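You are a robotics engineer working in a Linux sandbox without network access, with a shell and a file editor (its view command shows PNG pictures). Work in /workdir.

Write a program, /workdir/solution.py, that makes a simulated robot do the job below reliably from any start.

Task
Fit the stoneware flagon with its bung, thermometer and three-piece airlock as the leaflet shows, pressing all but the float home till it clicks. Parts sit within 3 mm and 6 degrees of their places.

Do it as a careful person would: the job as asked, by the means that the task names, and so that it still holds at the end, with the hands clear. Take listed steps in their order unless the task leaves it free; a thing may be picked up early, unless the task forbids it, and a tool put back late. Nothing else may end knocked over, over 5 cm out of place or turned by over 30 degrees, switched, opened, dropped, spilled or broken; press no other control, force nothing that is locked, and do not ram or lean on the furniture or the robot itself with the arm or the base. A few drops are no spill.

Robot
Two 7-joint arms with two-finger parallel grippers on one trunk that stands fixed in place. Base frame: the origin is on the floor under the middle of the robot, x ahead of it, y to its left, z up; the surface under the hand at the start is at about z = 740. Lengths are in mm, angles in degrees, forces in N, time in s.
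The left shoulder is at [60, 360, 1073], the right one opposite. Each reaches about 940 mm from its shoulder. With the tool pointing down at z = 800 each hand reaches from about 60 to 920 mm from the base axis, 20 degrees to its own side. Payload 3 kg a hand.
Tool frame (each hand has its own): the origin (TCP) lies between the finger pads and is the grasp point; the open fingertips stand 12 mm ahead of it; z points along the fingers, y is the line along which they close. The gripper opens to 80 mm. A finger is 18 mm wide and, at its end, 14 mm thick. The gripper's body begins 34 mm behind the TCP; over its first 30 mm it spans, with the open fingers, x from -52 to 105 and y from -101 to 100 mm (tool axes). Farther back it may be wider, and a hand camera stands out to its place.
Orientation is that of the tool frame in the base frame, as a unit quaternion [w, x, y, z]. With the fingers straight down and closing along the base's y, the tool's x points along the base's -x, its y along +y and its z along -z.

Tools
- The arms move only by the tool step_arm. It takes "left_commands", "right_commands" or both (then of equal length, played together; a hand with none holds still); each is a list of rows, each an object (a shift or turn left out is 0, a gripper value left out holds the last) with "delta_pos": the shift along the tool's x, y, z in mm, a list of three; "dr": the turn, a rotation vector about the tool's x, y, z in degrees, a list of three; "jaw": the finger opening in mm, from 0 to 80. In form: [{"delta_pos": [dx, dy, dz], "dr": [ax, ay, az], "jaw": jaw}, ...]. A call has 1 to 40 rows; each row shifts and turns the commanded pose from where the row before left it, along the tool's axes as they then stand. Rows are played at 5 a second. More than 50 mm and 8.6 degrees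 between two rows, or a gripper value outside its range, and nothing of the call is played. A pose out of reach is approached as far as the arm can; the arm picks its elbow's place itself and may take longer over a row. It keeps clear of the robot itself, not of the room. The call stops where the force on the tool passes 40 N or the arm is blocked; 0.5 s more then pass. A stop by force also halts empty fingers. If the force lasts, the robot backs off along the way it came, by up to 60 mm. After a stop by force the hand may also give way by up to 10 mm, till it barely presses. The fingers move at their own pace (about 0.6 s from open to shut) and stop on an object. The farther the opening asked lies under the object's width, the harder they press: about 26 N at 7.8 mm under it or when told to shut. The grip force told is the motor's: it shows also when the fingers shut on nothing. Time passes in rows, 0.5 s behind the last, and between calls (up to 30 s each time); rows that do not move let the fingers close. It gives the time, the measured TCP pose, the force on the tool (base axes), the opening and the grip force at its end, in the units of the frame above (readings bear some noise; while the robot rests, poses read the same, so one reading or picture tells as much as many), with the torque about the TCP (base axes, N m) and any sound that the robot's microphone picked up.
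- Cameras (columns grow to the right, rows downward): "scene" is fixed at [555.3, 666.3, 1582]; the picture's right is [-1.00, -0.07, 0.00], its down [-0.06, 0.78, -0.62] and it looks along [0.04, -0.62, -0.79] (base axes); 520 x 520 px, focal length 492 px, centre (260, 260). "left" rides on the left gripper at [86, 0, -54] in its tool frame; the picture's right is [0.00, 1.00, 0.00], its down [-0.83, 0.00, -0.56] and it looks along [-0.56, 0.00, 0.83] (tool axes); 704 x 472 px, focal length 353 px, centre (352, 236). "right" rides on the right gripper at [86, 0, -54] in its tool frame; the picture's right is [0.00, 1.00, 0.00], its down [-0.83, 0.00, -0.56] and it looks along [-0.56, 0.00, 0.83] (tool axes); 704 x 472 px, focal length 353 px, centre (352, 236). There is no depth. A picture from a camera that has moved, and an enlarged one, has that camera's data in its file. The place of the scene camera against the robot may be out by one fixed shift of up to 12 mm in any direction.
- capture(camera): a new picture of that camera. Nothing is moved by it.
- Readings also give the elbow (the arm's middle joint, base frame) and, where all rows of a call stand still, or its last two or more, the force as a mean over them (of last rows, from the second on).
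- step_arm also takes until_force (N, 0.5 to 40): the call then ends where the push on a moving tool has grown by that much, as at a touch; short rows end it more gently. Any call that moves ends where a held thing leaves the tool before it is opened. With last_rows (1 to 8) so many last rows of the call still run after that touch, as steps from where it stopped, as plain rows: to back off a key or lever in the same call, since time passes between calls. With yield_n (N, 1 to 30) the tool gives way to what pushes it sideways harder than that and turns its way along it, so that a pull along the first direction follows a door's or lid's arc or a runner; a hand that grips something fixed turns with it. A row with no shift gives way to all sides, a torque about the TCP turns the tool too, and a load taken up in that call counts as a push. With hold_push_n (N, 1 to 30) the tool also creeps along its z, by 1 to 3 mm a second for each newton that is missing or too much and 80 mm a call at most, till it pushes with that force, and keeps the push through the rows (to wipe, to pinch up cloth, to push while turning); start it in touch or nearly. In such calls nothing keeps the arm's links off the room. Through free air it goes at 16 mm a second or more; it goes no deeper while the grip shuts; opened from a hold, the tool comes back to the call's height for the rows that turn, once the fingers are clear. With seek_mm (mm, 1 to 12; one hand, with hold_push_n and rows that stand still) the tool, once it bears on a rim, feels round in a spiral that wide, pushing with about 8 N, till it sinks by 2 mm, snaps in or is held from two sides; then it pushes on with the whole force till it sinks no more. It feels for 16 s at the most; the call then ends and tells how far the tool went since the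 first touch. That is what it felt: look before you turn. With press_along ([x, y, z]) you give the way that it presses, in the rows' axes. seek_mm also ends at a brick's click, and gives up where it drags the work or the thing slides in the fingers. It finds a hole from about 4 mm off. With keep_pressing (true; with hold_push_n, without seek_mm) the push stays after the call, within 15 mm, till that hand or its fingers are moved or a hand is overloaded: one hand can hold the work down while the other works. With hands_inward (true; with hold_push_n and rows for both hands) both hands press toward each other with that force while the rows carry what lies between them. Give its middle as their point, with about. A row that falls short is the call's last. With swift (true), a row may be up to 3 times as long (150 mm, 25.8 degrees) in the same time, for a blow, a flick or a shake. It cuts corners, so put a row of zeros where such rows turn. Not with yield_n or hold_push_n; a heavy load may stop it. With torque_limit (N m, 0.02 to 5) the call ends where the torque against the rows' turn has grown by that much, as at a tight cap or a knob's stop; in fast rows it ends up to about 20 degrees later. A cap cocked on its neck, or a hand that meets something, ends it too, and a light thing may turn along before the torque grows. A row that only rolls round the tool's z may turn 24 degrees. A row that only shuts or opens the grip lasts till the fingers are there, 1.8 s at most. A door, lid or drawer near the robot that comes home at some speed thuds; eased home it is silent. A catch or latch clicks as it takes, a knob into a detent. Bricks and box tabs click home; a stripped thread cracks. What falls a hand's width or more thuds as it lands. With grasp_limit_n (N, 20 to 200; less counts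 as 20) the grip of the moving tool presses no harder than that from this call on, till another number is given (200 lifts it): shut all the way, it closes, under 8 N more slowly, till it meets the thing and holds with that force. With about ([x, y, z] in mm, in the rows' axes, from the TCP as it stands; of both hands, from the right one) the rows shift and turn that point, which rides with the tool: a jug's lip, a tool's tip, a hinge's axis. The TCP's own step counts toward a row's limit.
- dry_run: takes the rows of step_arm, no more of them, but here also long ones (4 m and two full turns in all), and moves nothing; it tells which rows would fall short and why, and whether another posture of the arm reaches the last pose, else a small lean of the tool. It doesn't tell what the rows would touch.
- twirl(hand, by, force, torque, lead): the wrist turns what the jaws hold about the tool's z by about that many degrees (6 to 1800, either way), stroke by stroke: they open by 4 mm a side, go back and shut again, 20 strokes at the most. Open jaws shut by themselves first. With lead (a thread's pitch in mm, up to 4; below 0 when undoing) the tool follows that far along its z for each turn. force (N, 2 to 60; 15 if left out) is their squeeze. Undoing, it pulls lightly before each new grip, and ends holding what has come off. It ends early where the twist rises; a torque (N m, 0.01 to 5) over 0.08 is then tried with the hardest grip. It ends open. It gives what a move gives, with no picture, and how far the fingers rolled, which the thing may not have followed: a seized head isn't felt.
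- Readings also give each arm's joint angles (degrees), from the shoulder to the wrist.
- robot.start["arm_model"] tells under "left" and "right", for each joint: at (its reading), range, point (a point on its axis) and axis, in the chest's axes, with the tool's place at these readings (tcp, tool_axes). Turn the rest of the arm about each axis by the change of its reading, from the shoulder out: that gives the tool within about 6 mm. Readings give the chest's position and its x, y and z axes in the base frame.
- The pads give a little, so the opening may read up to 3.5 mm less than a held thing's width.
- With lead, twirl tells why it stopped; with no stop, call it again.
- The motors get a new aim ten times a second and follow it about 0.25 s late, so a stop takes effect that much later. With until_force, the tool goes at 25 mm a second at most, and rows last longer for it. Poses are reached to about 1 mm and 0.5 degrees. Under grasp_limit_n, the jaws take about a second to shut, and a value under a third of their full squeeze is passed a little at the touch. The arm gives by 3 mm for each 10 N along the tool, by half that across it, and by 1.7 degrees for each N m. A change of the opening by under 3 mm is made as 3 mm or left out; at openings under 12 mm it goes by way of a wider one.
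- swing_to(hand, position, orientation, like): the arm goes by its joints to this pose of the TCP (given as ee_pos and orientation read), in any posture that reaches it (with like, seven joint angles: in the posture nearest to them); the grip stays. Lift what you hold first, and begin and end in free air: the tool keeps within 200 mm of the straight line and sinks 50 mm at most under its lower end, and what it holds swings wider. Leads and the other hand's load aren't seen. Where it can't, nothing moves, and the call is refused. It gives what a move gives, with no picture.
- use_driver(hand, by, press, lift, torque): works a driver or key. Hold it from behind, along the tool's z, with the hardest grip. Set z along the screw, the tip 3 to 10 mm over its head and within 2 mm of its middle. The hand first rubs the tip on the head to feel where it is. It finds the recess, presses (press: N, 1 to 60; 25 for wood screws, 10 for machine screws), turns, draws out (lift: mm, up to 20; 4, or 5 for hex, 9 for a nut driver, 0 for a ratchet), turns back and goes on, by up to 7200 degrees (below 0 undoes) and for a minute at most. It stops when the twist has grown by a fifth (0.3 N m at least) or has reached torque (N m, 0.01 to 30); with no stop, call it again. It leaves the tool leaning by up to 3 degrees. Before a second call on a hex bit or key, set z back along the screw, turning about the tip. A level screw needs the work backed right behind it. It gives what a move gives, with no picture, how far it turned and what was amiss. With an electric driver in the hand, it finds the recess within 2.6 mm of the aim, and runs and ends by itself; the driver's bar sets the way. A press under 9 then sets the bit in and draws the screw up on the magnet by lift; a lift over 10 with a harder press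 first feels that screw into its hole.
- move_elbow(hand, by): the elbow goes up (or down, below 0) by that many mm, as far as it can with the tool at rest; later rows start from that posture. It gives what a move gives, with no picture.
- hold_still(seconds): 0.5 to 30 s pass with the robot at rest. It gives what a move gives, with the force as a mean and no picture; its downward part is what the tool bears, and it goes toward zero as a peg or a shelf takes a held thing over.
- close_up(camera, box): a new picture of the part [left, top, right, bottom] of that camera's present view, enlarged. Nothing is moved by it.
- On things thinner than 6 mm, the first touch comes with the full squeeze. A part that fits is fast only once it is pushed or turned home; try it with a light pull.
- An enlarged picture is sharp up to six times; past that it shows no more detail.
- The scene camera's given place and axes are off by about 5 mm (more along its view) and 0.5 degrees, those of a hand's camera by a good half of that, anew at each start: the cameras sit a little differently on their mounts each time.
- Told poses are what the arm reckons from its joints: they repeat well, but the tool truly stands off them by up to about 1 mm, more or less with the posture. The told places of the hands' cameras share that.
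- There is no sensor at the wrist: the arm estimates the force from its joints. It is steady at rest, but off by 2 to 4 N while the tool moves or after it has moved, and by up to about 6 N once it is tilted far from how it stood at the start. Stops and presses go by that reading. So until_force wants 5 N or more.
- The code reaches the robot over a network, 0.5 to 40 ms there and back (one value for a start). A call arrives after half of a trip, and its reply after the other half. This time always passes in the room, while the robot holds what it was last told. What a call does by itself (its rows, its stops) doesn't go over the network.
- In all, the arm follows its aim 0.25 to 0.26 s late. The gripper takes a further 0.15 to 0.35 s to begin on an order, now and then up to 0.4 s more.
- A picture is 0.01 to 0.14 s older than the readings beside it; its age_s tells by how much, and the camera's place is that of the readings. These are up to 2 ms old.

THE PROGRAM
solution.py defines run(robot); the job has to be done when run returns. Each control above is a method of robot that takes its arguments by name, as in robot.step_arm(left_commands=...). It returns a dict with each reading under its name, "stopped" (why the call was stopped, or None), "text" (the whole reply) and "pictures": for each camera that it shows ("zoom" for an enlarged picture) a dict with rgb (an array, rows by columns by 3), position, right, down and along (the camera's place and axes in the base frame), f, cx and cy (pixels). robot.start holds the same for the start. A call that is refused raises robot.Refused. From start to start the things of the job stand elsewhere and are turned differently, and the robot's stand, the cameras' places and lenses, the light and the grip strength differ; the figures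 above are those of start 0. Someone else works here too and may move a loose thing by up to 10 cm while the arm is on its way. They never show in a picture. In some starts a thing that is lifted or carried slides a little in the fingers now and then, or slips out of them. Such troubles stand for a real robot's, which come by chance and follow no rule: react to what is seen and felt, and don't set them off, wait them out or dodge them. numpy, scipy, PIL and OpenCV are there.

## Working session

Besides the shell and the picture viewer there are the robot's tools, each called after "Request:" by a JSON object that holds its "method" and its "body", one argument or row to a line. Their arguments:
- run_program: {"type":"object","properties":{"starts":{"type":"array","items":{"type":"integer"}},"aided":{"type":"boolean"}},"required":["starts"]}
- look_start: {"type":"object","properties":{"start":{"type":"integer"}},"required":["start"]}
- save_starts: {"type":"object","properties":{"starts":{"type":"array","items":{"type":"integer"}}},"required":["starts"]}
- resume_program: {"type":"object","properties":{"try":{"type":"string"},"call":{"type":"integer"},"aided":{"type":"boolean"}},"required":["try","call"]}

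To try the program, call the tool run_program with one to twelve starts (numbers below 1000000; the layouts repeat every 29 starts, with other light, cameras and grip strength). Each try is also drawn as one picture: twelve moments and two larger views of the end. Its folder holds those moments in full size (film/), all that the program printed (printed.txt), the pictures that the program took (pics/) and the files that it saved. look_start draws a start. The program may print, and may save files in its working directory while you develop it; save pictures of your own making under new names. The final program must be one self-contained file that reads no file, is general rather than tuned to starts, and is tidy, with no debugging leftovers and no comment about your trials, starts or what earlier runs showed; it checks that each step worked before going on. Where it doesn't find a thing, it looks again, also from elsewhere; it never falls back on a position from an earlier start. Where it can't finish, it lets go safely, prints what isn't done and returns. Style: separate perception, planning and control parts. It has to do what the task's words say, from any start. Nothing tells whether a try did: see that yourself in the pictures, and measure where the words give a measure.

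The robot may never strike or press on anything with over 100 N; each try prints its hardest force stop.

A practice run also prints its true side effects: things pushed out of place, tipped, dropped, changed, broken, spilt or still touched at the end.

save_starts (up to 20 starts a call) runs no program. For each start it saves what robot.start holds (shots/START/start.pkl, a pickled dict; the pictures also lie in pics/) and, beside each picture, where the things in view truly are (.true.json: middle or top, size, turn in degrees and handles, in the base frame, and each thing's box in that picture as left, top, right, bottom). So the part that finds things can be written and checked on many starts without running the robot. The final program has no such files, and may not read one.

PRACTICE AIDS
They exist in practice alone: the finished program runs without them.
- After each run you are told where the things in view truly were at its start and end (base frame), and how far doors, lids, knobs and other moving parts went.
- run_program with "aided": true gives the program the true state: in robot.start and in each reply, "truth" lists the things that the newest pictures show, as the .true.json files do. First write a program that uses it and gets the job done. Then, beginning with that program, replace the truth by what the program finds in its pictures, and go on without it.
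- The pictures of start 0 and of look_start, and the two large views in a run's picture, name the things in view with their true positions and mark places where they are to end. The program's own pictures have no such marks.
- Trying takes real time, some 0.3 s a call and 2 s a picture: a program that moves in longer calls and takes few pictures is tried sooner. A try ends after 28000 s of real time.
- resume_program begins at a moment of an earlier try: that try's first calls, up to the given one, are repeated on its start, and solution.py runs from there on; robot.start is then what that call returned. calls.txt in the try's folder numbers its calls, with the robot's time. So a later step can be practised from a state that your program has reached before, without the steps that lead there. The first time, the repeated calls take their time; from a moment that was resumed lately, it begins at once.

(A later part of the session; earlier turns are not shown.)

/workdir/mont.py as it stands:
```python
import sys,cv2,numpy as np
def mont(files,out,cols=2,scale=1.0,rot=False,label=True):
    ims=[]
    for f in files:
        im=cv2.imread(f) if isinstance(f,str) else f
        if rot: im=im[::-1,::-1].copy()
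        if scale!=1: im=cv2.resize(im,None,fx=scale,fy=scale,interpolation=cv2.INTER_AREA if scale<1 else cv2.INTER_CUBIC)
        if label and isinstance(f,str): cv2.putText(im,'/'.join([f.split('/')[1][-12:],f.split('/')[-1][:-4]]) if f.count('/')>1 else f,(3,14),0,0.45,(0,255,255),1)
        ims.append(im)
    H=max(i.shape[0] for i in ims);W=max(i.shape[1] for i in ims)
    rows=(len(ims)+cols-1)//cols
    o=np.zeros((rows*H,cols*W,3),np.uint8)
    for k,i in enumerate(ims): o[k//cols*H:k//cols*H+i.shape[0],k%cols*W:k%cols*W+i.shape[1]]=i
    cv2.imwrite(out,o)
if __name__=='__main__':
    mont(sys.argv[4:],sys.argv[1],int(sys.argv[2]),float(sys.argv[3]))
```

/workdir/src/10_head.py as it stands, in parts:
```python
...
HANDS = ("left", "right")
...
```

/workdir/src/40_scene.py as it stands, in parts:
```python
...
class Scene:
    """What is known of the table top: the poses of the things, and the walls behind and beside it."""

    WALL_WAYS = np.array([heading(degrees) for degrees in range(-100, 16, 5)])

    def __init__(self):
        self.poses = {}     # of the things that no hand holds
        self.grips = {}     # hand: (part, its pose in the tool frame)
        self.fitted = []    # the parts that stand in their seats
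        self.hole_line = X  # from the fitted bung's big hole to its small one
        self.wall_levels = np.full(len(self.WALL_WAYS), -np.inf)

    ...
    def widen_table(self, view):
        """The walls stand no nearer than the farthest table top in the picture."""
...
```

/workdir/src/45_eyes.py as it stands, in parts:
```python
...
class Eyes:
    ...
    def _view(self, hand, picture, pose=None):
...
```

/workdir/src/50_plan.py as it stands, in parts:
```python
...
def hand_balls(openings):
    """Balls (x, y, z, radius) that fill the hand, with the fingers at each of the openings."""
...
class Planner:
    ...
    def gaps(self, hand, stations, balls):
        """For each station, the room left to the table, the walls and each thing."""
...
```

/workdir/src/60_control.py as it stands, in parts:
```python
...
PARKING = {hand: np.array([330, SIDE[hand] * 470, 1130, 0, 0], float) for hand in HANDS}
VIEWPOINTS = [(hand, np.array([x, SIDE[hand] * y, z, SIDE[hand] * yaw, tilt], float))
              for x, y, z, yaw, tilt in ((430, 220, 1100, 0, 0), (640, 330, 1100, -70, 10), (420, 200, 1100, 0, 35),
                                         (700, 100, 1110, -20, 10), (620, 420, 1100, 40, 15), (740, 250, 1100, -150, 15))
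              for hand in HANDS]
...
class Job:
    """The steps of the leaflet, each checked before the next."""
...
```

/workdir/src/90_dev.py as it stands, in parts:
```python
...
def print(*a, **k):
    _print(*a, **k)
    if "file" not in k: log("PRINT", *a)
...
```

```bash
cd /workdir && cat src/45_eyes.py src/50_plan.py
```

```text
def camera_pose(picture):
    return make_pose(picture["position"], np.transpose([picture["right"], picture["down"], picture["along"]]))


class Eyes:
    """Takes pictures with the hand cameras and keeps the scene up to date from them."""

    def __init__(self, link, scene):
        self.link, self.scene = link, scene
        pictures = link.reading["pictures"]
        self.mounts = {hand: inverse(link.tool(hand)) @ camera_pose(pictures[hand]) for hand in HANDS}
        self.lenses = {hand: pictures[hand] for hand in HANDS}
        self.gains = {hand: table_gains(pictures[hand]["rgb"]) for hand in HANDS}
        self.corrections = {hand: np.eye(4) for hand in HANDS}

    def _view(self, hand, picture, pose=None):
        tool = self.link.tool(hand)
        screens = finger_solids(tool, self.link.opening(hand))
        if hand in self.scene.grips:
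            name, hold = self.scene.grips[hand]
            screens.append((SHAPES[name], tool @ hold))
        pose = camera_pose(picture) if pose is None else pose
        return View(picture, pose @ self.corrections[hand], self.gains[hand], screens, hand)

    def wide(self, hand):
        view = self._view(hand, self.link.call("capture", camera=hand)["pictures"][hand])
        self.scene.widen_table(view)
        return view

    def zoom(self, hand, points, margin):
        """An enlarged picture of these points and so many mm around them."""
        whole = self._view(hand, self.lenses[hand], self.link.tool(hand) @ self.mounts[hand])
        pixels, border = whole.project(points), margin * whole.pixels_per_mm(points.mean(axis=0))
        low, high = np.clip([pixels.min(axis=0) - border, pixels.max(axis=0) + border], 0, whole.size)
        half = whole.size * np.clip(((high - low) / whole.size).max(), 1 / 6, 1) / 2
        centre = np.clip((low + high) / 2, half, whole.size - half)
        box = np.concatenate([centre - half, centre + half]).tolist()
        return self._view(hand, self.link.call("close_up", camera=hand, box=box)["pictures"]["zoom"])

    def zoom_on(self, hand, name, pose, margin=10):
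        return self.zoom(hand, carry(pose, SHAPES[name].hull()), margin)

    def finger_views(self, hand):
        """A picture of each pad, with the opening at which it was taken."""
        opening = self.link.opening(hand)
        pads = np.split(carry(self.link.tool(hand), finger_edges(opening).points), 2)
        return {self.zoom(hand, pad, 8): opening for pad in pads}

    def calibrate(self, hand, finger_views):
        """Learn from the look of the fingers how the camera truly sits on the hand."""
        tool, camera = self.link.tool(hand), next(iter(finger_views)).pose
        seen, share = fit_pose(finger_views, lambda view, pose: placed(finger_edges(finger_views[view]), pose), tool,
                               camera[:3, 3], (3, 3, 3, 0.15, 0.15, 0.15), (7, 5, 3, 2, 1, 0.5, 0.3))
        if share > 0.6:
            self.corrections[hand] = inverse(camera) @ tool @ inverse(seen) @ camera
        return share > 0.6

    def confirm(self, hand, name):
        """Measure a thing closely where it is believed to be; False if it isn't there."""
        guess = self.scene.poses[name]
        pose, share = fit_resting(self.zoom_on(hand, name, guess), name, guess, self.scene.solids(but=[name]))
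        if share > LOOKS[name].good:
            self.scene.place(name, pose)
        return share > LOOKS[name].good

    def search(self, view, name):
        """Look for a thing all over a picture just taken, and at the likely places more closely."""
        others, good = self.scene.solids(but=[name]), LOOKS[name].good
        guesses = [pose for score, pose in self.scene.candidates(view, name)[:12] if score > 0.35]
        for _ in range(3):
            if not guesses:
                break
            here = [np.linalg.norm(middle(name, pose) - middle(name, guesses[0])) < SHAPES[name].size + 15
                    for pose in guesses]
            close = self.zoom_on(view.hand, name, guesses[0], margin=25)
            pose, share = max((fit_either_way(close, name, guess, others) for guess, near in zip(guesses, here) if near),
                              key=lambda fit: fit[1])
            if share > good:
                self.scene.place(name, pose)
                return True
            guesses = [guess for guess, near in zip(guesses, here) if not near]
        return False

    def take_stock(self, hand):
        """Forget the loose things that are no longer where they were, and search for all that are missing."""
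        view = self.wide(hand)
        for name in LOOKS:
            if name in self.scene.poses and name not in self.scene.fitted and self.scene.is_gone(view, name):
                self.scene.forget(name)
        for name in self.scene.missing():
            self.search(view, name)

    def measure_hold(self, hand):
        """Measure how the part lies in the fingers; False if it can't be made out."""
        name, hold = self.scene.grips.pop(hand)
        tool = self.link.tool(hand)
        view = self.zoom_on(hand, name, tool @ hold, margin=16)
        pose, share = fit_held(view, name, tool, tool @ hold, self.scene.solids())
        self.scene.grips[hand] = name, inverse(tool) @ pose if share > 0.35 else hold
        return share > 0.35

    def in_seat(self, hand, name):
        """The pose of a part that stands in its seat, home or not, or None."""
        seat, depth = self.scene.seat(name), FITTINGS[name].depth
        view = self.zoom_on(hand, name, shifted(seat, Z * 4), margin=12)
        others = self.scene.solids(but=[name])
        fits = [fit_shape(view, SHAPES[name], shifted(seat, Z * height), (0.3, 0.3, 4, 2, 2, 10), others, 3.0)
                for height in np.arange(0, min(depth, 30), 4.0)]
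        pose, share = max(fits, key=lambda fit: fit[1])
        return pose if share > 0.4 else None


# ======================================================================================
# Planning
# ======================================================================================
# A station is a tool pose whose fingers close along a level line: [x, y, z, yaw, tilt].  At yaw 0
# and tilt 0 the fingers point down with the camera on the robot's side; a tilt raises the camera.

DOWN = np.diag([-1.0, 1.0, -1.0])
SIDE = {"left": 1, "right": -1}
CAMERA = np.array([87.0, 0.0, -54.0])
WRIST_TURNS = (-205.0, 115.0)
REACH = 716.0       # from the shoulder to the middle of the wrist
STEEP = 50.0        # from this tilt on, the hand comes in from the side
LEAST_GAP = 1.0
GRIP_WIDTHS = {"bung": 57, "thermometer": 12, "cup": 32, "float": 21, "cap": 38}

# A way to have a hand at a part: its station, the part's pose in the tool frame, how far short of
# home the part is let go, and the station from which the hand looks at the place beforehand.
Option = namedtuple("Option", "cost hand station hold short look", defaults=(0.0, None))


def station_pose(station):
    return make_pose(station[:3], turn(Z, station[3]) @ turn(Y, station[4]) @ DOWN)


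def station_at(point, in_tool, yaw, tilt):
    """The station that brings a point of the tool frame to a point of the base frame."""
    station = np.array([0, 0, 0, yaw, tilt], float)
    station[:3] = point - carry(station_pose(station), in_tool)
    return station


def at_height(station, height):
    return np.array([*station[:2], height, *station[3:]])


def bearing(vector):
    return float(np.degrees(np.arctan2(vector[1], vector[0])))


def nearest_turn(degrees, near, period=360.0):
    return degrees + period * round((near - degrees) / period)


def upright_tilt(hold):
    """The tilt of the tool at which the part that it holds stands upright."""
    return float(np.degrees(np.arctan2(hold[0, 2], -hold[2, 2])))


def centred(hold):
    """The hold once the pads have drawn the part's axis into their middle plane."""
    axis = unit(hold[:3, 2] * [1, 0, 1])
    return make_pose(hold[:3, 3] * [1, 0, 1], axes_along(axis, hold[:3, 0]))


def between(start, goal, count):
    return [start + (goal - start) * share for share in np.arange(1, count + 1) / count]


def rows_through(start, poses):
    """The rows of step_arm that lead from one pose through the others."""
    steps = [inverse(before) @ after for before, after in zip([start] + poses, poses)]
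    return [{"delta_pos": step[:3, 3].tolist(), "dr": turn_between(np.eye(4), step).tolist()} for step in steps]


def hand_balls(openings):
    """Balls (x, y, z, radius) that fill the hand, with the fingers at each of the openings."""
    balls = [(0, y, -55, 21) for y in np.linspace(-81, 81, 13)]
    balls += [(0, y, -90, 27) for y in np.linspace(-78, 78, 5)]
    balls += [(-40, 0, -63, 23), (92, 0, -68, 28), (55, 0, -88, 25), (0, 65, -132, 32), (0, -65, -132, 32),
              (0, 0, -130, 50), (0, 0, -175, 55), (0, 0, -215, 65), (0, 0, -250, 62)]
    for z, inner, outer in ((12, 0, 14.3), (3, 0, 14.3), (-6, 0, 16), (-16, 8, 21), (-27, 8, 26)):
        balls += [(x, side * (opening / 2 + y), z, 0) for opening in openings for side in (-1, 1)
                  for x in (-9, 0, 9) for y in (inner, (inner + outer) / 2, outer)]
    return np.array(balls, float)


def pad_dip(rotation, way):
    """How far the pads stand out from their middle along a way."""
    return 9 * (abs(rotation[:, 0] @ way) + abs(rotation[:, 2] @ way))


class Planner:
    """Chooses hands, grasps and ways that are in reach and keep clear of everything."""

    def __init__(self, link, scene):
        self.link, self.scene = link, scene

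    # -- the arm and its room

    def arm_bearing(self, hand, position):
        return bearing(position[:3] - self.link.shoulder(hand))

    def station(self, hand):
        """The station at which the hand stands now."""
        tool = self.link.tool(hand)
        near = self.arm_bearing(hand, tool[:3, 3]) + SIDE[hand] * self.link.wrist_turn(hand)
        return np.array([*tool[:3, 3], nearest_turn(bearing(tool[:3, 1]) - 90, near),
                         np.degrees(np.arctan2(tool[2, 0], -tool[2, 2]))])

    def wrist_turn(self, hand, station):
        return SIDE[hand] * (station[3] - self.arm_bearing(hand, station))

    def yaws(self, hand, position, tilt, offset=0.0, step=15):
        """The yaws, at offset plus whole steps, that the wrist allows."""
        low, high = WRIST_TURNS[0], WRIST_TURNS[1] + (45 if tilt > STEEP else 0)
        return [yaw for yaw in offset + np.arange(-540, 540, step)
                if low < self.wrist_turn(hand, np.array([*position, yaw])) < high]

    def wrist(self, hand, tool):
        behind = carry(tool, -207 * Z)
        return behind + 88 * axes_along(tool[:3, 2], self.link.shoulder(hand) - behind)[:, 0]

    def balls_at(self, hand, stations, balls):
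        """The balls at each station, and two more for the wrist and the forearm."""
        centres = []
        for tool in map(station_pose, stations):
            wrist = self.wrist(hand, tool)
            forearm = wrist + 110 * unit(unit(self.link.shoulder(hand) - wrist) + 0.4 * Z)
            centres.append(np.vstack([carry(tool, balls[:, :3]), wrist, forearm]))
        return np.array(centres), np.append(balls[:, 3], [70, 65])

    def gaps(self, hand, stations, balls):
        """For each station, the room left to the table, the walls and each thing."""
        centres, radii = self.balls_at(hand, stations, balls)
        columns = [centres[..., 2] - TABLE_Z, self.scene.wall_gap(centres)]
        for shape, pose in self.scene.solids():
            local = into(pose, centres)
            distance = np.linalg.norm(local - shape.centre, axis=-1) - shape.size
            near = distance - radii < 30
            distance[near] = shape.distance(local[near])
            columns.append(distance)
        return np.stack([(column - radii).min(axis=1) for column in columns], axis=1)

    def costs(self, hand, stations, balls):
        """How awkward each station is; infinite where it is out of reach or the hand has no room."""
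        gaps, costs = self.gaps(hand, stations, balls), []
        for station, gap in zip(stations, gaps):
            reach = np.linalg.norm(self.wrist(hand, station_pose(station)) - self.link.shoulder(hand))
            easy_turn = 90 if station[4] > STEEP else -15
            cost = (max(0, reach - 640, 340 - reach) / 30 + ((self.wrist_turn(hand, station) - easy_turn) / 110) ** 2
                    + (station[4] / 50) ** 2 + np.maximum(16 - gap[1:], 0).sum() / 5)
            costs.append(cost if reach < REACH and gap.min() > LEAST_GAP else np.inf)
        return costs

    def load_balls(self, grip, opening=80.0):
        if grip is None:
            return hand_balls([opening])
        name, hold = grip
        points = carry(hold, SHAPES[name].hull())
        return np.vstack([hand_balls([GRIP_WIDTHS[name]]), np.pad(points, ((0, 0), (0, 1)))])

    # -- ways

    def turning_stations(self, hand, station):
        """Where the hand swings up from a steep tilt: side on, and well within reach."""
        if station[4] <= STEEP:
            return []
        shoulder, spot = self.link.shoulder(hand), station.copy()
        spot[:2] = shoulder[:2] + (station[:2] - shoulder[:2]) * min(1, 600 / np.linalg.norm(station[:2] - shoulder[:2]))
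        if self.wrist_turn(hand, station) > 0:
            spot[3] = self.arm_bearing(hand, station) + SIDE[hand] * 90
        return [spot, spot * [1, 1, 1, 1, 0]]

    def route(self, hand, start, goal, grip=None):
        """Stations that lead up, across above the things and down to the goal; None if there is no room."""
        corners = [start, goal]
        if min(start[4], goal[4]) <= STEEP or abs(start[3] - goal[3]) > 45:
            corners[1:1] = self.turning_stations(hand, start) + self.turning_stations(hand, goal)[::-1]
        balls = self.load_balls(grip)
        across = [at_height(station, 0) for pair in zip(corners, corners[1:]) for station in between(*pair, 8)]
        lowest = max(start[2], goal[2])
        if np.abs(start - goal)[[0, 1, 3, 4]].max() > 45:
            centres, radii = self.balls_at(hand, across + [at_height(start, 0)], balls)
            lowest = max(lowest, self.scene.top() + 15 - (centres[..., 2] - radii).min())
        for height in lowest + np.array([0, 25, 50, 90, 140, 200]):
            if self.gaps(hand, [at_height(station, height) for station in across], balls).min() > 8:
                return [at_height(corner, height) for corner in corners] + [goal]
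        return None

    def in_reach(self, hand, stops):
        """Whether the arm can go from where it is through the stops, each given as (station, grip)."""
        way = [self.station(hand)]
        for goal, grip in stops:
            route = self.route(hand, way[-1], goal, grip)
            if route is None:
                return False
            for station in route:
                if np.abs(station - way[-1]).max() > 1:
                    way += between(way[-1], station, 1 + int(np.abs(station - way[-1])[3:].sum() // 70))
        rows = rows_through(self.link.tool(hand), [station_pose(station) for station in way[1:]])
        try:
            return not rows or "short" not in self.link.call("dry_run", **{f"{hand}_commands": rows})["text"]
        except self.link.robot.Refused:
            return False

    def look_station(self, hand, point, station, grip=None):
        """A station from which the camera sees the point past the fingers and what they hold."""
        ray = turn(Y, -14 if grip else -25)[:, 2]
        tilts = np.clip(station[4], -25, 60), np.clip(station[4], -10, 10)
        stations = [station_at(point, CAMERA + distance * ray, station[3], tilt)
                    for distance in (210, 260, 330) for tilt in tilts]
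        clear = self.gaps(hand, stations, self.load_balls(grip)).min(axis=1) > 12
        return stations[int(clear.argmax())]

    # -- grasps and placements

    def grasp(self, name, yaw, tilt):
        """The station at which the pads take the part as high as they must, at about this yaw."""
        part = self.scene.poses[name]
        if abs(part[2, 2]) < 0.7:
            yaw = nearest_turn(bearing(part[:3, 2]), yaw, 180)
        rotation = station_pose([0, 0, 0, yaw, tilt])[:3, :3]
        pad = carry(part, Z * (FITTINGS[name].finger_stop + pad_dip(rotation, part[:3, 2])))
        pad[2] = max(pad[2], TABLE_Z + 1.5 + pad_dip(rotation, Z))
        return station_at(pad, Z * PAD_Z, yaw, tilt)

    def picks(self, hand, name):
        part, options = self.scene.poses[name], []
        lying = abs(part[2, 2]) < 0.7
        for tilt in (0, -15, -28, 15, 30, 45):
            yaws = self.yaws(hand, part[:3, 3], tilt, *((bearing(part[:3, 2]), 180) if lying else ()))
            stations = [self.grasp(name, yaw, tilt) for yaw in yaws]
            for station, cost in zip(stations, self.costs(hand, stations, hand_balls([GRIP_WIDTHS[name] + 20]))):
                hold = inverse(station_pose(station)) @ part
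                pad = into(hold, Z * PAD_Z)
                cost += 0.3 * max(0, pad[2] + 4 - SHAPES[name].length) + 0.3 * np.hypot(*pad[:2])
                options.append(Option(cost, hand, station, hold))
        return [option for option in options if option.cost < np.inf]

    def placements(self, hand, name, hold, openings=None):
        """Ways to bring a part that is held so into its seat, each as deep as the hand has room for."""
        tilt, seat = upright_tilt(hold), self.scene.seat(name)[:3, 3]
        if not -62 < tilt < 108:
            return []
        balls = hand_balls(openings or [GRIP_WIDTHS[name] - 1, GRIP_WIDTHS[name] + 10])
        yaws, options = self.yaws(hand, seat, tilt), []
        for share in (0, 0.15, 0.3, 0.5, 0.7):
            short = share * FITTINGS[name].depth
            stations = [station_at(seat + Z * short, hold[:3, 3], yaw, tilt) for yaw in yaws]
            costs = self.costs(hand, stations, balls) if stations else []
            options += [Option(cost + 8 * share + 3 * (share > 0), hand, station, hold, short)
                        for station, cost in zip(stations, costs) if cost < np.inf]
            yaws = [yaw for yaw, cost in zip(yaws, costs) if cost == np.inf]
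        return options

    def set_downs(self, hand, name, hold):
        """Ways to put a part that is held so on a free spot of the table that both hands reach."""
        leans = [lean for lean in LOOKS[name].rests if lean or name != "thermometer"]
        wanted = [nearest_turn(upright_tilt(hold) + sign * lean, 0) for lean in leans for sign in (-1, 1)]
        tilt = np.clip(min(wanted, key=lambda tilt: abs(tilt - 10)), -25, 45)
        balls, stations = self.load_balls((name, hold)), []
        for x in range(440, 700, 60):
            for y in range(-300, 301, 60):
                spot = np.array([x, y, TABLE_Z + 15])
                if all(shape.distance(into(pose, spot)) > 90 for shape, pose in self.scene.solids()):
                    stations += [np.array([x, y, 0, self.arm_bearing(hand, spot) + yaw, tilt]) for yaw in (0, 60, -60)]
        if not stations:
            return []
        height = TABLE_Z + 1.5 - (carry(station_pose(stations[0]), balls[:, :3])[:, 2] - balls[:, 3]).min()
        stations = [at_height(station, height) for station in stations]
        costs = self.costs(hand, stations, hand_balls([GRIP_WIDTHS[name] + 20]))
        return [Option(cost + np.hypot(station[0] - 500, station[1]) / 100, hand, station, hold)
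                for station, cost in zip(stations, costs) if cost < np.inf]

    def pairs(self, name, hands, placements_for):
        """(cost, pick, placement) for all ways to move a part, best first."""
        found = []
        for hand in hands:
            by_tilt = {}
            for pick in self.picks(hand, name):
                key = round(upright_tilt(pick.hold) / 8)
                if key not in by_tilt:
                    by_tilt[key] = placements_for(hand, name, pick.hold)
                found += [(pick.cost + place.cost + abs(pick.station[3] - place.station[3]) / 200,
                           pick, place._replace(hold=pick.hold)) for place in by_tilt[key]]
        return sorted(found, key=lambda pair: pair[0])

    def hole_line_for_cup(self):
        """The bung's turn at which the thermometer will stand behind the cup, as the cup's hand sees it."""
        trial = Planner(self.link, copy.deepcopy(self.scene))
        trial.scene.poses["bung"] = shifted(self.scene.seat("bung"), -BIG_HOLE * self.scene.hole_line)
        pairs = trial.pairs("cup", HANDS, trial.placements) if "cup" in self.scene.poses else []
        if pairs:
            return unit(station_pose(pairs[0][2].station)[:3, 2] * [1, 1, 0])
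        return heading(self.arm_bearing("right", self.scene.poses["flagon"][:3, 3]))

    def spin_cost(self, name, place):
        if name != "bung":
            return 0.0
        return (angle((station_pose(place.station) @ place.hold)[:3, 0], self.scene.hole_line) / 15) ** 2

    def with_look(self, option, name, grip=None):
        """The option, with the station from which to look at the part, or at its seat if it is held."""
        point = middle(name, self.scene.poses[name]) if grip is None else self.scene.entrance(name)
        return option._replace(look=self.look_station(option.hand, point, option.station, grip))

    def first_in_reach(self, plans, limit=30):
        """The first plan whose stops the arm can go through; plans that share a hopeless start are skipped."""
        starts = {}
        for option, stops in plans:
            key = (option.hand, *np.round(stops[0][0]))
            if starts.get(key, 0) >= 3:
                continue
            if self.in_reach(option.hand, stops):
                return option
            starts[key] = starts.get(key, 0) + 1
            if sum(starts.values()) >= limit:
                break
        return None

    def pick_to_fit(self, name, hands):
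        """A grasp with which the same hand can go on to fit the part, or None."""
        def plans():
            pairs = self.pairs(name, hands, self.placements)
            for _, pick, place in sorted(pairs, key=lambda pair: pair[0] + self.spin_cost(name, pair[2])):
                grip = name, pick.hold
                pick, place = self.with_look(pick, name), self.with_look(place, name, grip)
                yield pick, [(pick.look, None), (pick.station, None), (place.look, grip), (place.station, grip)]
        return self.first_in_reach(plans())

    def pick_to_move(self, name, hands):
        """Any grasp of the part, or None."""
        picks = sorted((pick for hand in hands for pick in self.picks(hand, name)), key=lambda pick: pick.cost)
        picks = (self.with_look(pick, name) for pick in picks)
        return self.first_in_reach((pick, [(pick.look, None), (pick.station, None)]) for pick in picks)

    def place_held(self, hand):
        """How to fit the part that the hand holds, or None."""
        grip = name, hold = self.scene.grips[hand]
        yaw = self.station(hand)[3]
        places = sorted(self.placements(hand, name, hold),
                        key=lambda place: place.cost + self.spin_cost(name, place) + abs(place.station[3] - yaw) / 100)
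        places = (self.with_look(place, name, grip) for place in places)
        return self.first_in_reach((place, [(place.look, grip), (place.station, grip)]) for place in places)

    def set_down_held(self, hand):
        grip = name, hold = self.scene.grips[hand]
        places = sorted(self.set_downs(hand, name, hold), key=lambda place: place.cost)
        return self.first_in_reach((place, [(place.station, grip)]) for place in places)

    def tamp(self, name, opening):
        """How to set the fingertips on the top of a part in its seat, or None."""
        places = []
        for tilt in (0, -20, -35):
            axis = turn(Y, -tilt) @ -Z
            top = np.array([-9 * np.sign(tilt), 0, 12])
            hold = make_pose(top - axis * SHAPES[name].length, axes_along(axis))
            scene = copy.deepcopy(self.scene)
            scene.forget(name)
            places += [place for hand in HANDS for place in Planner(self.link, scene).placements(hand, name, hold, [opening])
                       if place.short == 0]
        places = (place._replace(look=self.look_station(place.hand, self.scene.entrance(name), place.station))
                  for place in sorted(places, key=lambda place: place.cost))
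        return self.first_in_reach((place, [(place.look, None), (place.station, None)]) for place in places)
```

```bash
cd /workdir && cat src/60_control.py src/90_dev.py mk.sh dev.py
```

```text
# ======================================================================================
# Control
# ======================================================================================

MAX_PUSH = 34.0
TRIES = 8
PARKING = {hand: np.array([330, SIDE[hand] * 470, 1130, 0, 0], float) for hand in HANDS}
VIEWPOINTS = [(hand, np.array([x, SIDE[hand] * y, z, SIDE[hand] * yaw, tilt], float))
              for x, y, z, yaw, tilt in ((430, 220, 1100, 0, 0), (640, 330, 1100, -70, 10), (420, 200, 1100, 0, 35),
                                         (700, 100, 1110, -20, 10), (620, 420, 1100, 40, 15), (740, 250, 1100, -150, 15))
              for hand in HANDS]
# Where the tip feels for a hole that it missed: along the camera's view, and across it.
FEELS = ((0, 0), (0, 0), (1.6, 0), (-1.6, 0), (0, 1.6), (0, -1.6), (3.2, 0), (-3.2, 0))


class Setback(Exception):
    """A step did not work out; the job takes stock and tries again."""


class Arms:
    """Moves the hands, and notices when a move is stopped or a part is lost."""

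    def __init__(self, link, scene, planner):
        self.link, self.scene, self.planner = link, scene, planner

    def play(self, hand, rows, **limits):
        """Play rows; gives why they were stopped, if they were."""
        stopped = None
        while rows and not stopped:
            stopped = self.link.call("step_arm", **{f"{hand}_commands": rows[:40]}, **limits)["stopped"]
            rows = rows[40:]
        if hand in self.scene.grips:
            name = self.scene.grips[hand][0]
            if self.link.opening(hand) < 2.0:
                del self.scene.grips[hand]
                raise Setback(f"the {name} slipped out of the fingers")
        return stopped

    def set_jaws(self, hand, opening):
        self.play(hand, [{"jaw": float(np.clip(opening, 0, 80))}, {}, {}])

    def move(self, hand, goal, **limits):
        """Go straight to a station, easing in and out; gives why the move was stopped, if it was."""
        start = self.planner.station(hand)
        way, swing = np.linalg.norm((goal - start)[:3]), np.linalg.norm((goal - start)[3:])
        if way < 2.5 and swing < 1:
            return None
        share = np.linspace(0, 1, 2 + int(max(way / (22 if hand in self.scene.grips else 30), swing / 5.2)))[1:]
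        poses = [station_pose(start + (goal - start) * part) for part in share ** 2 * (3 - 2 * share)]
        return self.play(hand, rows_through(self.link.tool(hand), [station_pose(start)] + poses), **limits)

    def go(self, hand, goal):
        """Go to a station by a way that is clear of the things."""
        route = self.planner.route(hand, self.planner.station(hand), goal, self.scene.grips.get(hand))
        if route is None:
            raise Setback("there is no free way")
        for station in route:
            stopped = self.move(hand, station)
            if stopped or np.abs(self.planner.station(hand) - station).max() > 10:
                raise Setback(f"the {hand} hand did not arrive ({stopped})")

    def shift(self, hand, shift, step=5.0, **limits):
        """Move by a short way in the base frame, without turning."""
        count = 1 + int(np.linalg.norm(shift) / step)
        row = {"delta_pos": (np.asarray(shift) @ self.link.tool(hand)[:3, :3] / count).tolist()}
        return self.play(hand, [row] * count, **limits)

    def bring(self, hand, in_tool, point, **limits):
        """Shift a point of the tool frame to a point of the base frame."""
        return self.shift(hand, point - carry(self.link.tool(hand), in_tool), **limits)

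    def set_upright(self, hand, hold, point):
        """Stand the held part upright, with its tip at the point."""
        tool = self.link.tool(hand)
        axis = (tool @ hold)[:3, 2]
        swing = unit(np.cross(axis, Z)) * angle(axis, Z)
        tip = carry(tool, hold[:3, 3])
        poses = [nudged(tool, tip, change) for change in
                 between(np.zeros(6), np.append(point - tip, swing), 2 + int(angle(axis, Z) / 3))]
        self.play(hand, rows_through(tool, poses))

    def press(self, hand, lowest):
        """Push straight down in small steps till it clicks, the push is hard or the TCP is this low; then ease off."""
        clicks, start, pushed = self.link.clicks, self.link.tool(hand)[2, 3], 0.0
        while (self.link.clicks == clicks and self.link.force(hand)[2] < MAX_PUSH
               and self.link.tool(hand)[2, 3] > lowest and pushed < 45):
            self.shift(hand, -1.2 * Z)
            pushed += 1.2
        self.shift(hand, Z * (pushed - (start - self.link.tool(hand)[2, 3]) + 1.5), step=3.0)

    def park(self, hand):
        if np.abs(self.planner.station(hand) - PARKING[hand]).max() > 10:
            self.go(hand, PARKING[hand])


class Job:
    """The steps of the leaflet, each checked before the next."""

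    def __init__(self, robot):
        self.link, self.scene = Link(robot), Scene()
        self.eyes, self.planner = Eyes(self.link, self.scene), Planner(self.link, self.scene)
        self.arms = Arms(self.link, self.scene, self.planner)
        self.calibrated, self.clicked = set(), set()

    # -- finding

    def calibrate(self, hand):
        views = {}
        for opening in (20, 80):
            self.arms.set_jaws(hand, opening)
            views.update(self.eyes.finger_views(hand))
        if self.eyes.calibrate(hand, views):
            self.calibrated.add(hand)

    def survey(self, names):
        """Look from one viewpoint after another till these things are found."""
        for hand, station in VIEWPOINTS:
            if len(self.calibrated) == 2 and all(name in self.scene.poses for name in names):
                return
            if self.planner.in_reach(hand, [(station, None)]):
                self.arms.go(hand, station)
                if hand not in self.calibrated:
                    self.calibrate(hand)
                self.eyes.take_stock(hand)
                self.arms.park(hand)
        if not all(name in self.scene.poses for name in names):
            raise Setback("not found: " + ", ".join(name for name in names if name not in self.scene.poses))

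    def look_at(self, hand, name):
        """Bring the scene up to date from here, and measure one thing closely; gives how far it has moved."""
        before = self.scene.poses[name]
        self.eyes.take_stock(hand)
        if name not in self.scene.poses or not self.eyes.confirm(hand, name):
            self.scene.forget("flagon" if name in self.scene.fitted else name)
            raise Setback(f"the {name} is not where it was")
        after = self.scene.poses[name]
        return np.linalg.norm(after[:3, 3] - before[:3, 3]) + angle(after[:3, 2], before[:3, 2])

    # -- picking up and putting down

    def pick_up(self, name, pick):
        hand = pick.hand
        self.arms.go(hand, pick.look)
        self.arms.set_jaws(hand, GRIP_WIDTHS[name] + 20)
        if self.look_at(hand, name) > 15:
            raise Setback(f"the {name} has moved")
        station = self.planner.grasp(name, *pick.station[3:])
        if self.planner.gaps(hand, [station], hand_balls([self.link.opening(hand)])).min() < 0:
            raise Setback(f"something is in the way of the {name}")
        self.arms.go(hand, station + 35 * np.eye(5)[2])
        self.arms.move(hand, station + 3 * np.eye(5)[2], until_force=8)
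        if not self.eyes.confirm(hand, name):
            self.scene.forget(name)
            raise Setback(f"the {name} is not between the fingers")
        station = self.planner.grasp(name, *station[3:])
        if np.abs(station - self.planner.station(hand)).max() > 9:
            raise Setback(f"the fingers did not get round the {name}")
        self.arms.bring(hand, np.zeros(3), station[:3], until_force=8)
        self.arms.set_jaws(hand, 0)
        hold = inverse(self.link.tool(hand)) @ self.scene.poses.pop(name)
        if self.link.opening(hand) < 0.7 * GRIP_WIDTHS[name]:
            raise Setback(f"the fingers missed the {name}")
        self.scene.grips[hand] = name, centred(hold)
        self.arms.shift(hand, Z * (45 if name == "thermometer" else 30), step=12.0)
        self.check_hold(hand)

    def check_hold(self, hand):
        if not self.eyes.measure_hold(hand):
            raise Setback(f"the {self.scene.grips[hand][0]} can't be made out in the fingers")
        return self.scene.grips[hand][1]

    def let_go(self, hand):
        name, hold = self.scene.grips.pop(hand)
        pose = self.link.tool(hand) @ hold
        self.arms.set_jaws(hand, GRIP_WIDTHS[name] + 10)
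        return pose

    def set_down(self, hand):
        name, place = self.scene.grips[hand][0], self.planner.set_down_held(hand)
        if place is None:
            raise Setback(f"there is no room to put the {name} down")
        self.arms.go(hand, place.station + 25 * np.eye(5)[2])
        self.arms.bring(hand, np.zeros(3), place.station[:3] - 2 * Z, step=3.0, until_force=6)
        self.let_go(hand)
        self.arms.shift(hand, 120 * Z, step=15.0)

    # -- fitting

    def enter(self, hand, name, short):
        """Lead the held part into its seat till it is so far short of home or meets resistance."""
        depth = FITTINGS[name].depth
        for along, across in FEELS:
            hold = self.check_hold(hand)
            if angle((self.link.tool(hand) @ hold)[:3, 2], Z) > 15:
                raise Setback(f"the {name} has swung in the fingers")
            closing = self.link.tool(hand)[:3, 1]
            entrance = self.scene.entrance(name) + along * np.cross(closing, Z) + across * closing
            self.arms.set_upright(hand, hold, entrance + 12 * Z)
            for height in (8, 5, 2.5):
                self.arms.bring(hand, hold[:3, 3], entrance + height * Z)
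            self.arms.bring(hand, hold[:3, 3], entrance - (depth - short) * Z, step=1.8, until_force=6)
            if entrance[2] - carry(self.link.tool(hand), hold[:3, 3])[2] > min(6.0, 0.6 * (depth - short)):
                return
            self.arms.shift(hand, 14 * Z)
        raise Setback(f"the {name} does not go in")

    def insert(self, hand):
        """Fit the part that the hand holds, and press it home as far as the grip allows."""
        name = self.scene.grips[hand][0]
        for _ in range(4):
            place = self.planner.place_held(hand)
            if place is None:
                raise Setback(f"the {name} can't be fitted as it is held")
            self.arms.go(hand, place.look)
            moved = self.look_at(hand, FITTINGS[name].host)
            hold = self.check_hold(hand)
            slid = np.abs(hold - place.hold)[:3, 3].max() + abs(upright_tilt(hold) - place.station[4])
            if moved < 8 and slid < 5:
                break
        self.arms.go(hand, station_at(self.scene.entrance(name) + 20 * Z, hold[:3, 3], place.station[3], upright_tilt(hold)))
        clicks = self.link.clicks
        self.enter(hand, name, place.short)
        if FITTINGS[name].clicks and place.short == 0 and self.link.clicks == clicks:
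            tool = self.link.tool(hand)
            self.arms.press(hand, tool[2, 3] - carry(tool, self.scene.grips[hand][1][:3, 3])[2]
                            + self.scene.seat(name)[2, 3] - 3.0)
        if self.link.clicks > clicks:
            self.clicked.add(name)
        self.let_go(hand)
        self.arms.shift(hand, 40 * Z, step=10.0)
        return place

    def tamp(self, name):
        """Press a part that stands in its seat home with the fingertips."""
        opening = 18 if name == "cup" else 0
        place = self.planner.tamp(name, opening)
        if place is None:
            raise Setback(f"the top of the {name} is out of reach")
        hand, tip, clicks = place.hand, place.hold[:3, 3], self.link.clicks
        self.arms.go(hand, place.look)
        if self.inspect(hand, name):
            seat = self.scene.seat(name)[:3, 3]
            self.arms.set_jaws(hand, opening)
            self.arms.go(hand, station_at(self.scene.entrance(name) + 5 * Z, tip, *place.station[3:]))
            self.arms.bring(hand, tip, seat, step=1.8, until_force=6)
            self.arms.press(hand, station_at(seat, tip, *place.station[3:])[2] - 4.0)
            self.arms.shift(hand, 40 * Z, step=10.0)
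            self.arms.set_jaws(hand, 80)
        if self.link.clicks > clicks:
            self.clicked.add(name)
        return place

    def inspect(self, hand, name):
        """Whether the camera shows the part in its seat; the scene is brought into line."""
        pose = self.eyes.in_seat(hand, name)
        if name in self.scene.fitted:
            self.scene.fitted.remove(name)
            self.scene.forget(name)
        if pose is not None:
            self.scene.fitted.append(name)
            self.scene.place(name, pose if name == "bung" else self.scene.seat(name))
        return pose is not None

    def is_home(self, name):
        return name in self.scene.fitted and (name in self.clicked or not FITTINGS[name].clicks)

    def attempt(self, name):
        """One try at a step of the leaflet."""
        self.survey(["flagon", name])
        if name in self.scene.fitted:
            place = self.tamp(name)
        else:
            if name == "bung":
                self.scene.hole_line = self.planner.hole_line_for_cup()
            pick = self.planner.pick_to_fit(name, HANDS)
            if pick is None:
                return self.move_nearer(name)
            self.pick_up(name, pick)
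            place = self.insert(pick.hand)
        self.arms.go(place.hand, place.look)
        self.arms.set_jaws(place.hand, 80)
        self.inspect(place.hand, name)

    def move_nearer(self, name):
        """Put a part that no hand can fit from where it lies where either can."""
        pick = self.planner.pick_to_move(name, HANDS)
        if pick is None:
            raise Setback(f"the {name} is out of reach")
        self.pick_up(name, pick)

    def clear_hands(self):
        """Put down whatever is held, and park both hands open."""
        for hand in HANDS:
            if hand in self.scene.grips:
                self.set_down(hand)
            if np.abs(self.planner.station(hand) - PARKING[hand]).max() > 10:
                if self.link.opening(hand) < 2:
                    self.arms.set_jaws(hand, 20)
                self.arms.go(hand, PARKING[hand])
            if self.link.opening(hand) < 75:
                self.arms.set_jaws(hand, 80)

    def fit(self, name):
        for _ in range(TRIES):
            try:
                self.clear_hands()
                self.attempt(name)
            except Setback as setback:
                print(f"{name}: {setback}")
            if self.is_home(name):
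                return True
        return False

    def run(self):
        for hand in HANDS:
            self.arms.move(hand, PARKING[hand])
        try:
            self.survey(list(LOOKS))
        except Setback as setback:
            print(setback)
        done = list(itertools.takewhile(self.fit, PARTS))
        try:
            self.clear_hands()
        except Setback as setback:
            print(setback)
        print("All parts are fitted." if len(done) == len(PARTS) else "Not fitted: " + ", ".join(PARTS[len(done):]))


def run(robot):
    Job(robot).run()


# ---- development harness (not part of the final program)
import pickle, time, traceback
_LOG = open("log.txt", "w")
_NAMES = {'stoneware flagon': 'flagon', 'airlock float': 'float', 'two-hole bung': 'bung', 'thermometer': 'thermometer',
          'airlock cup': 'cup', 'airlock cap': 'cap', 'oak block': 'block', 'leaflet': 'leaflet'}
_TRUTH, _STATE = {}, {"n": 0, "clock": 0, "pic": 0}
np.set_printoptions(precision=1, suppress=True, linewidth=200)
def log(*a): print(f"[{_STATE['n']} t{_STATE['clock']:.0f}]", *a, file=_LOG, flush=True)
_print = print
def print(*a, **k):
    _print(*a, **k)
    if "file" not in k: log("PRINT", *a)
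_call = Link.call
def _logged_call(self, control, **arguments):
    _STATE["n"] += 1
    try: reply = _call(self, control, **arguments)
    except self.robot.Refused as e:
        log("REFUSED", control, e); raise
    _STATE["clock"] = self.reading["clock"]
    if control in ("capture", "close_up"):
        _TRUTH.clear()
        for t in reply.get("truth") or []: _TRUTH[_NAMES.get(t["name"])] = t
    if control == "dry_run": log("  dry", len(next(iter(arguments.values()))), reply["text"][:230].replace("\n", " "))
    if control == "step_arm":
        hand = "left" if "left_commands" in arguments else "right"
        extra = [l[:150] for l in reply["text"].splitlines() if not l.startswith(("left", "right", "chest", "clock"))]
        log("  step", hand[0], len(arguments[hand + "_commands"]), np.array(reply[hand + "_ee_pos"]), "F", self.force(hand), "w", self.opening(hand),
            "J", np.round(reply[hand + "_joint angles"]).astype(int), extra or "")
    return reply
Link.call = _logged_call
def _error(name, pose):
    t = _TRUTH.get(name)
    if not t: return ""
    tilt = angle(pose[:3, 2], Z)
    return f"ERR {middle(name, pose) - t['centre']} tilt {tilt:.1f}/{t['tilt']}"
def _picture(view, name, pose, tag, others):
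    im = np.clip(view.rgb[:, :, ::-1], 0, 255).astype("u1").copy()
    e = seen_edges(view, SHAPES[name], pose, 4 / view.pixels_per_mm(middle(name, pose)), list(others) + view.screens)
    for u, v in view.project(e.points):
        if abs(u) < 5000 and abs(v) < 5000: cv2.circle(im, (int(u * 16), int(v * 16)), 10, (0, 255, 255), -1, cv2.LINE_AA, 4)
    cv2.putText(im, f"{_STATE['n']} {tag}", (4, 18), 0, 0.6, (255, 255, 0), 2)
    cv2.imwrite(f"o{_STATE['n']:04d}_{name}.jpg", im)
_FITS = []
_fit_shape = fit_shape
def fit_shape(view, shape, guess, doubt, others=(), *a, **k):
    out = _fit_shape(view, shape, guess, doubt, others, *a, **k)
    _FITS.append((out[1], view, [n for n in SHAPES if SHAPES[n] is shape][0], out[0], others, guess))
    return out
def _wrap_eyes(method):
    plain = getattr(Eyes, method)
    def wrapped(self, *a):
        _FITS.clear()
        out = plain(self, *a)
        if _FITS:
            share, view, name, pose, others, guess = max(_FITS, key=lambda f: f[0])
            extra = ""
            if method == "measure_hold":
                hold = self.scene.grips[a[0]][1]; pose = self.link.tool(a[0]) @ hold
                extra = f"pad {into(hold, Z * PAD_Z)} tip {hold[:3, 3]} tilt {upright_tilt(hold):.1f} roll {np.degrees(hold[1, 2]):.1f}"
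            if method == "in_seat": extra = f"off seat {pose[:3, 3] - self.scene.seat(name)[:3, 3]}"
            log(method, name, out is not None and out is not False, "shares", [round(f[0], 2) for f in _FITS], middle(name, pose), _error(name, pose), extra)
            _picture(view, name, pose, f"{method} {share:.2f}", others)
            if method != "search":
                rgb = (view.rgb / self.gains[view.hand]).round().astype("u1")
                pickle.dump(dict(method=method, name=name, png=cv2.imencode(".png", rgb)[1], f=view.focal, centre=view.centre, pose=view.pose, gains=self.gains[view.hand],
                                 tool=self.link.tool(view.hand), opening=self.link.opening(view.hand), poses=dict(self.scene.poses), grips=dict(self.scene.grips),
                                 guess=_FITS[0][5], fit=pose, truth=dict(_TRUTH)), open(f"v{_STATE['n']:04d}.pkl", "wb"))
        elif method != "search": log(method, a[:1], out)
        return out
    setattr(Eyes, method, wrapped)
for _m in ("confirm", "search", "measure_hold", "in_seat", "calibrate"): _wrap_eyes(_m)
def _wrap_planner(method):
    plain = getattr(Planner, method)
    def wrapped(self, *a):
        t0 = time.time(); out = plain(self, *a)
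        log("PLAN", method, a, out if not isinstance(out, Option) else (round(out.cost, 1), out.hand, out.station, "theta", round(upright_tilt(out.hold)), "short", out.short), f"{time.time() - t0:.1f}s")
        return out
    setattr(Planner, method, wrapped)
for _m in ("pick_to_fit", "pick_to_move", "place_held", "set_down_held", "tamp", "hole_line_for_cup"): _wrap_planner(_m)
_forget = Scene.forget
def _logged_forget(self, name):
    log("forget", name); _forget(self, name)
Scene.forget = _logged_forget
#!/bin/bash
cd /workdir
if [ "$1" = final ]; then cat src/[1-8]*.py > solution.py; else cat src/*.py > solution.py; fi
python3 -m py_compile solution.py && wc -l solution.py
import glob,pickle,json,time
def build(upto=99):
    return ''.join(open(f).read() for f in sorted(glob.glob('/workdir/src/*.py')) if int(f.split('/')[-1][:2])<=upto)
exec(compile(build(89),'built','exec'))
from mont import mont
np.set_printoptions(precision=2,suppress=True,linewidth=160)
def told(pic): return make_pose(pic['position'],np.stack([pic['right'],pic['down'],pic['along']],1))
def draw(view,items,spacing=0.7,others=()):
    im=np.clip(view.rgb[:,:,::-1],0,255).astype('u1').copy()
    for shape,pose in items:
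        e=seen_edges(view,shape,pose,max(spacing,3/view.pixels_per_mm(carry(pose,shape.centre))),list(others)+view.screens)
        for u,v in view.project(e.points):
            if abs(u)<5000 and abs(v)<5000: cv2.circle(im,(int(u*16),int(v*16)),10,(0,255,255),-1,cv2.LINE_AA,4)
    return im
NAMES={'stoneware flagon':'flagon','airlock float':'float','two-hole bung':'bung','thermometer':'thermometer','airlock cup':'cup','airlock cap':'cap','oak block':'block','leaflet':'leaflet'}
def true_pose(t):
    n=NAMES[t['name']]; sh=SHAPES[n]; c=np.array(t['centre'],float)
    R=turn(Z,t['yaw'])
    if t['tilt']>45: R=R@turn(X,-90)
    return make_pose(c-R@Z*t['size'][2]/2,R)
MOUNTS=pickle.load(open('/workdir/v/mounts.pkl','rb'))
def cview(s,h,pr,pic,G):
    T=make_pose(*pr); return View(pic,T@MOUNTS[s,h]@inverse(T)@told(pic),G)
```

```bash
cd /workdir && python3 mont.py v/m.png 3 0.8 start0/pics/000_scene.png start0/pics/000_left.png start0/pics/000_right.png && ls shots | tr '\n' ' ' && ls runs && cat t14.py | head -40
```

```text
0 1 10 11 12 13 14 15 16 17 18 19 2 3 4 5 6 7 8 9 002_start0
003_start0
004_start0
005_start0
006_start0
007_start0
008_start0
009_start0
010_start0
010_start13
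010_start18
010_start3
011_start0
012_start0
013_start0
013_start1
013_start2
013_start3
013_start4
013_start5
014_start3
from dev import *
DS={s:pickle.load(open(f'runs/013_start{s}/data.pkl','rb')) for s in range(6)}
for rd in (0.01,0.3,1.0):
  out=[]
  for s,D in DS.items():
    tr={NAMES[n]:t for n,t in D['truth'].items()}
    for k,h in enumerate(HANDS):
        G=table_gains(D['survey'][k][2]['rgb']); views=[]
        for _,(p,R),g,pic in [D['finger'][6*k+i] for i in (0,1,4,5)]:
            v=View(pic,inverse(make_pose(p,R))@told(pic),G); v.g=g; views.append(v)
        pose,share=fit_pose(views,lambda v,p:placed(finger_edges(2*v.g),p),np.eye(4),views[0].eye,(3,3,3,rd,rd,rd),(7,5,3,2,1,.5,.3))
        MOUNTS[s,h]=inverse(pose)
        _,pr,pic=D['survey'][k]; v=cview(s,h,pr,pic,G); v.screens=finger_solids(make_pose(*pr),80); E=[]
        for n in ('flagon','bung','block','float','cup'):
            g=true_pose(tr[n])
            if not v.in_frame(v.project(middle(n,g)),30): continue
            p,q=fit_resting(v,n,g,[]); 
            if q>.6: E.append(into(v.pose,middle(n,p))/into(v.pose,middle(n,p))[2]-into(v.pose,middle(n,g))/into(v.pose,middle(n,g))[2])
        out.append(np.degrees(np.mean(E,0)[:2]))
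  print(rd,np.array(out).T,np.sqrt(np.mean(np.square(out),0)))
```

View /workdir/v/m.png

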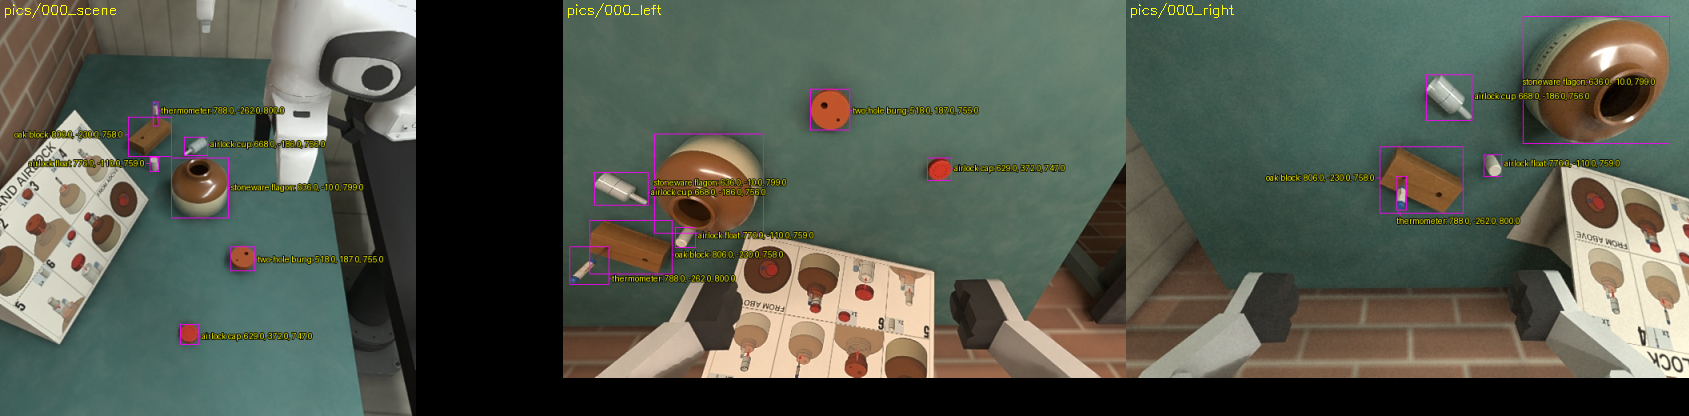

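```bash
cd /workdir && python3 - <<'E'
import re
s=open('src/45_eyes.py').read()
s=s.replace("""        self.corrections = {hand: np.eye(4) for hand in HANDS}
""","""        self.corrections = {hand: np.eye(4) for hand in HANDS}
        for hand in HANDS:
            scene.widen_table(self._view(hand, pictures[hand]))
""")
open('src/45_eyes.py','w').write(s)
E
cat > t15.py <<'E'
from dev import *
class R:
    Refused=Exception
for s in range(20):
    r=R(); r.start=pickle.load(open(f'shots/{s}/start.pkl','rb'))
    j=Job(r)
    g=[j.planner.gaps(h,[PARKING[h]]+[v for hh,v in VIEWPOINTS if hh==h],hand_balls([80]))[:,1].round() for h in HANDS]
    print(s,j.scene.wall_levels[::3].round(),g)
E
python3 t15.py
```

```text
0 [ 564.  778. 1024. 1200. 1295. 1303. 1222. 1157.] [array([716., 630., 379., 500., 322., 386., 295.]), array([ 55., 258., 245., 294., 322., 152., 295.])]
1 [ 655.  875. 1102. 1254. 1320. 1297. 1185. 1113.] [array([662., 578., 327., 447., 270., 339., 243.]), array([145., 348., 327., 385., 270., 243., 243.])]
2 [ 447.  673.  900. 1066. 1159. 1173. 1113. 1072.] [array([604., 549., 282., 424., 261., 274., 209.]), array([-63., 140., 127., 177., 261.,  35., 210.])]
3 [ 586.  765.  970. 1108. 1172. 1192. 1137. 1122.] [array([684., 584., 333., 453., 276., 347., 249.]), array([ 76., 279., 262., 316., 276., 170., 249.])]
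4 [ 613.  822. 1044. 1200. 1274. 1261. 1163. 1085.] [array([650., 572., 312., 441., 264., 316., 233.]), array([103., 306., 293., 343., 264., 200., 237.])]
5 [ 539.  726.  951. 1112. 1198. 1202. 1137. 1095.] [array([651., 570., 319., 440., 262., 326., 235.]), array([ 30., 233., 218., 270., 262., 126., 235.])]
6 [ 498.  782. 1013. 1175. 1259. 1258. 1173. 1110.] [array([674., 579., 329., 449., 271., 341., 245.]), array([-11., 192., 179., 229., 271.,  86., 245.])]
7 [ 620.  870. 1097. 1249. 1315. 1293. 1182. 1104.] [array([655., 573., 323., 443., 266., 332., 239.]), array([110., 313., 300., 350., 266., 207., 239.])]
8 [ 494.  730.  978. 1159. 1262. 1278. 1208. 1127.] [array([693., 615., 355., 487., 320., 358., 276.]), array([-15., 188., 175., 225., 334.,  82., 258.])]
9 [ 568.  786. 1019. 1183. 1267. 1264. 1175. 1063.] [array([579., 524., 257., 399., 245., 249., 184.]), array([ 59., 262., 249., 299., 271., 156., 244.])]
10 [ 682.  867. 1069. 1215. 1321. 1336. 1260. 1170.] [array([693., 641., 374., 516., 362., 366., 301.]), array([173., 376., 359., 413., 376., 267., 349.])]
11 [ 613.  827. 1056. 1212. 1286. 1274. 1178. 1120.] [array([674., 574., 324., 444., 267., 338., 240.]), array([103., 306., 293., 343., 267., 200., 240.])]
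12 [ 549.  771.  998. 1157. 1238. 1234. 1146. 1111.] [array([674., 574., 323., 444., 266., 338., 239.]), array([ 39., 242., 229., 279., 266., 137., 239.])]
13 [ 556.  775. 1004. 1164. 1248. 1248. 1163. 1106.] [array([671., 574., 323., 443., 266., 337., 239.]), array([ 47., 250., 236., 286., 266., 144., 239.])]
14 [ 547.  765. 1006. 1180. 1273. 1280. 1200. 1096.] [array([632., 577., 309., 452., 288., 302., 236.]), array([ 37., 240., 227., 277., 303., 134., 277.])]
15 [ 472.  672.  904. 1074. 1171. 1188. 1124. 1075.] [array([609., 554., 287., 429., 267., 279., 214.]), array([-37., 166., 153., 202., 268.,  60., 235.])]
16 [ 596.  882. 1109. 1260. 1325. 1300. 1186. 1061.] [array([560., 521., 254., 396., 241., 237., 181.]), array([ 87., 290., 277., 326., 266., 184., 239.])]
17 [ 620.  837. 1068. 1226. 1300. 1285. 1184. 1058.] [array([599., 544., 277., 417., 250., 269., 204.]), array([110., 313., 300., 350., 265., 207., 243.])]
18 [ 521.  784. 1012. 1174. 1257. 1255. 1169. 1121.] [array([675., 575., 325., 445., 268., 339., 241.]), array([ 11., 214., 201., 251., 268., 109., 241.])]
19 [ 614.  838. 1070. 1230. 1305. 1293. 1194. 1110.] [array([675., 588., 337., 458., 280., 340., 253.]), array([105., 308., 295., 345., 280., 202., 253.])]
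```

```bash
cd /workdir && sed -i 's/range(-100, 16, 5)/range(-85, 16, 5)/' src/40_scene.py && sed -i 's/SIDE\[hand\] \* 470, 1130/SIDE[hand] * 450, 1130/' src/60_control.py && python3 t15.py | sed -n '3p;16p' && ./mk.sh
```

```text
2 [ 673.  900. 1066. 1159. 1173. 1113. 1072.] [array([608., 549., 282., 424., 261., 274., 209.]), array([ 91., 298., 189., 303., 261.,  93., 234.])]
15 [ 672.  904. 1074. 1171. 1188. 1124. 1075.] [array([613., 554., 287., 429., 267., 279., 214.]), array([ 91., 298., 188., 303., 268.,  92., 241.])]
1646 solution.py
```

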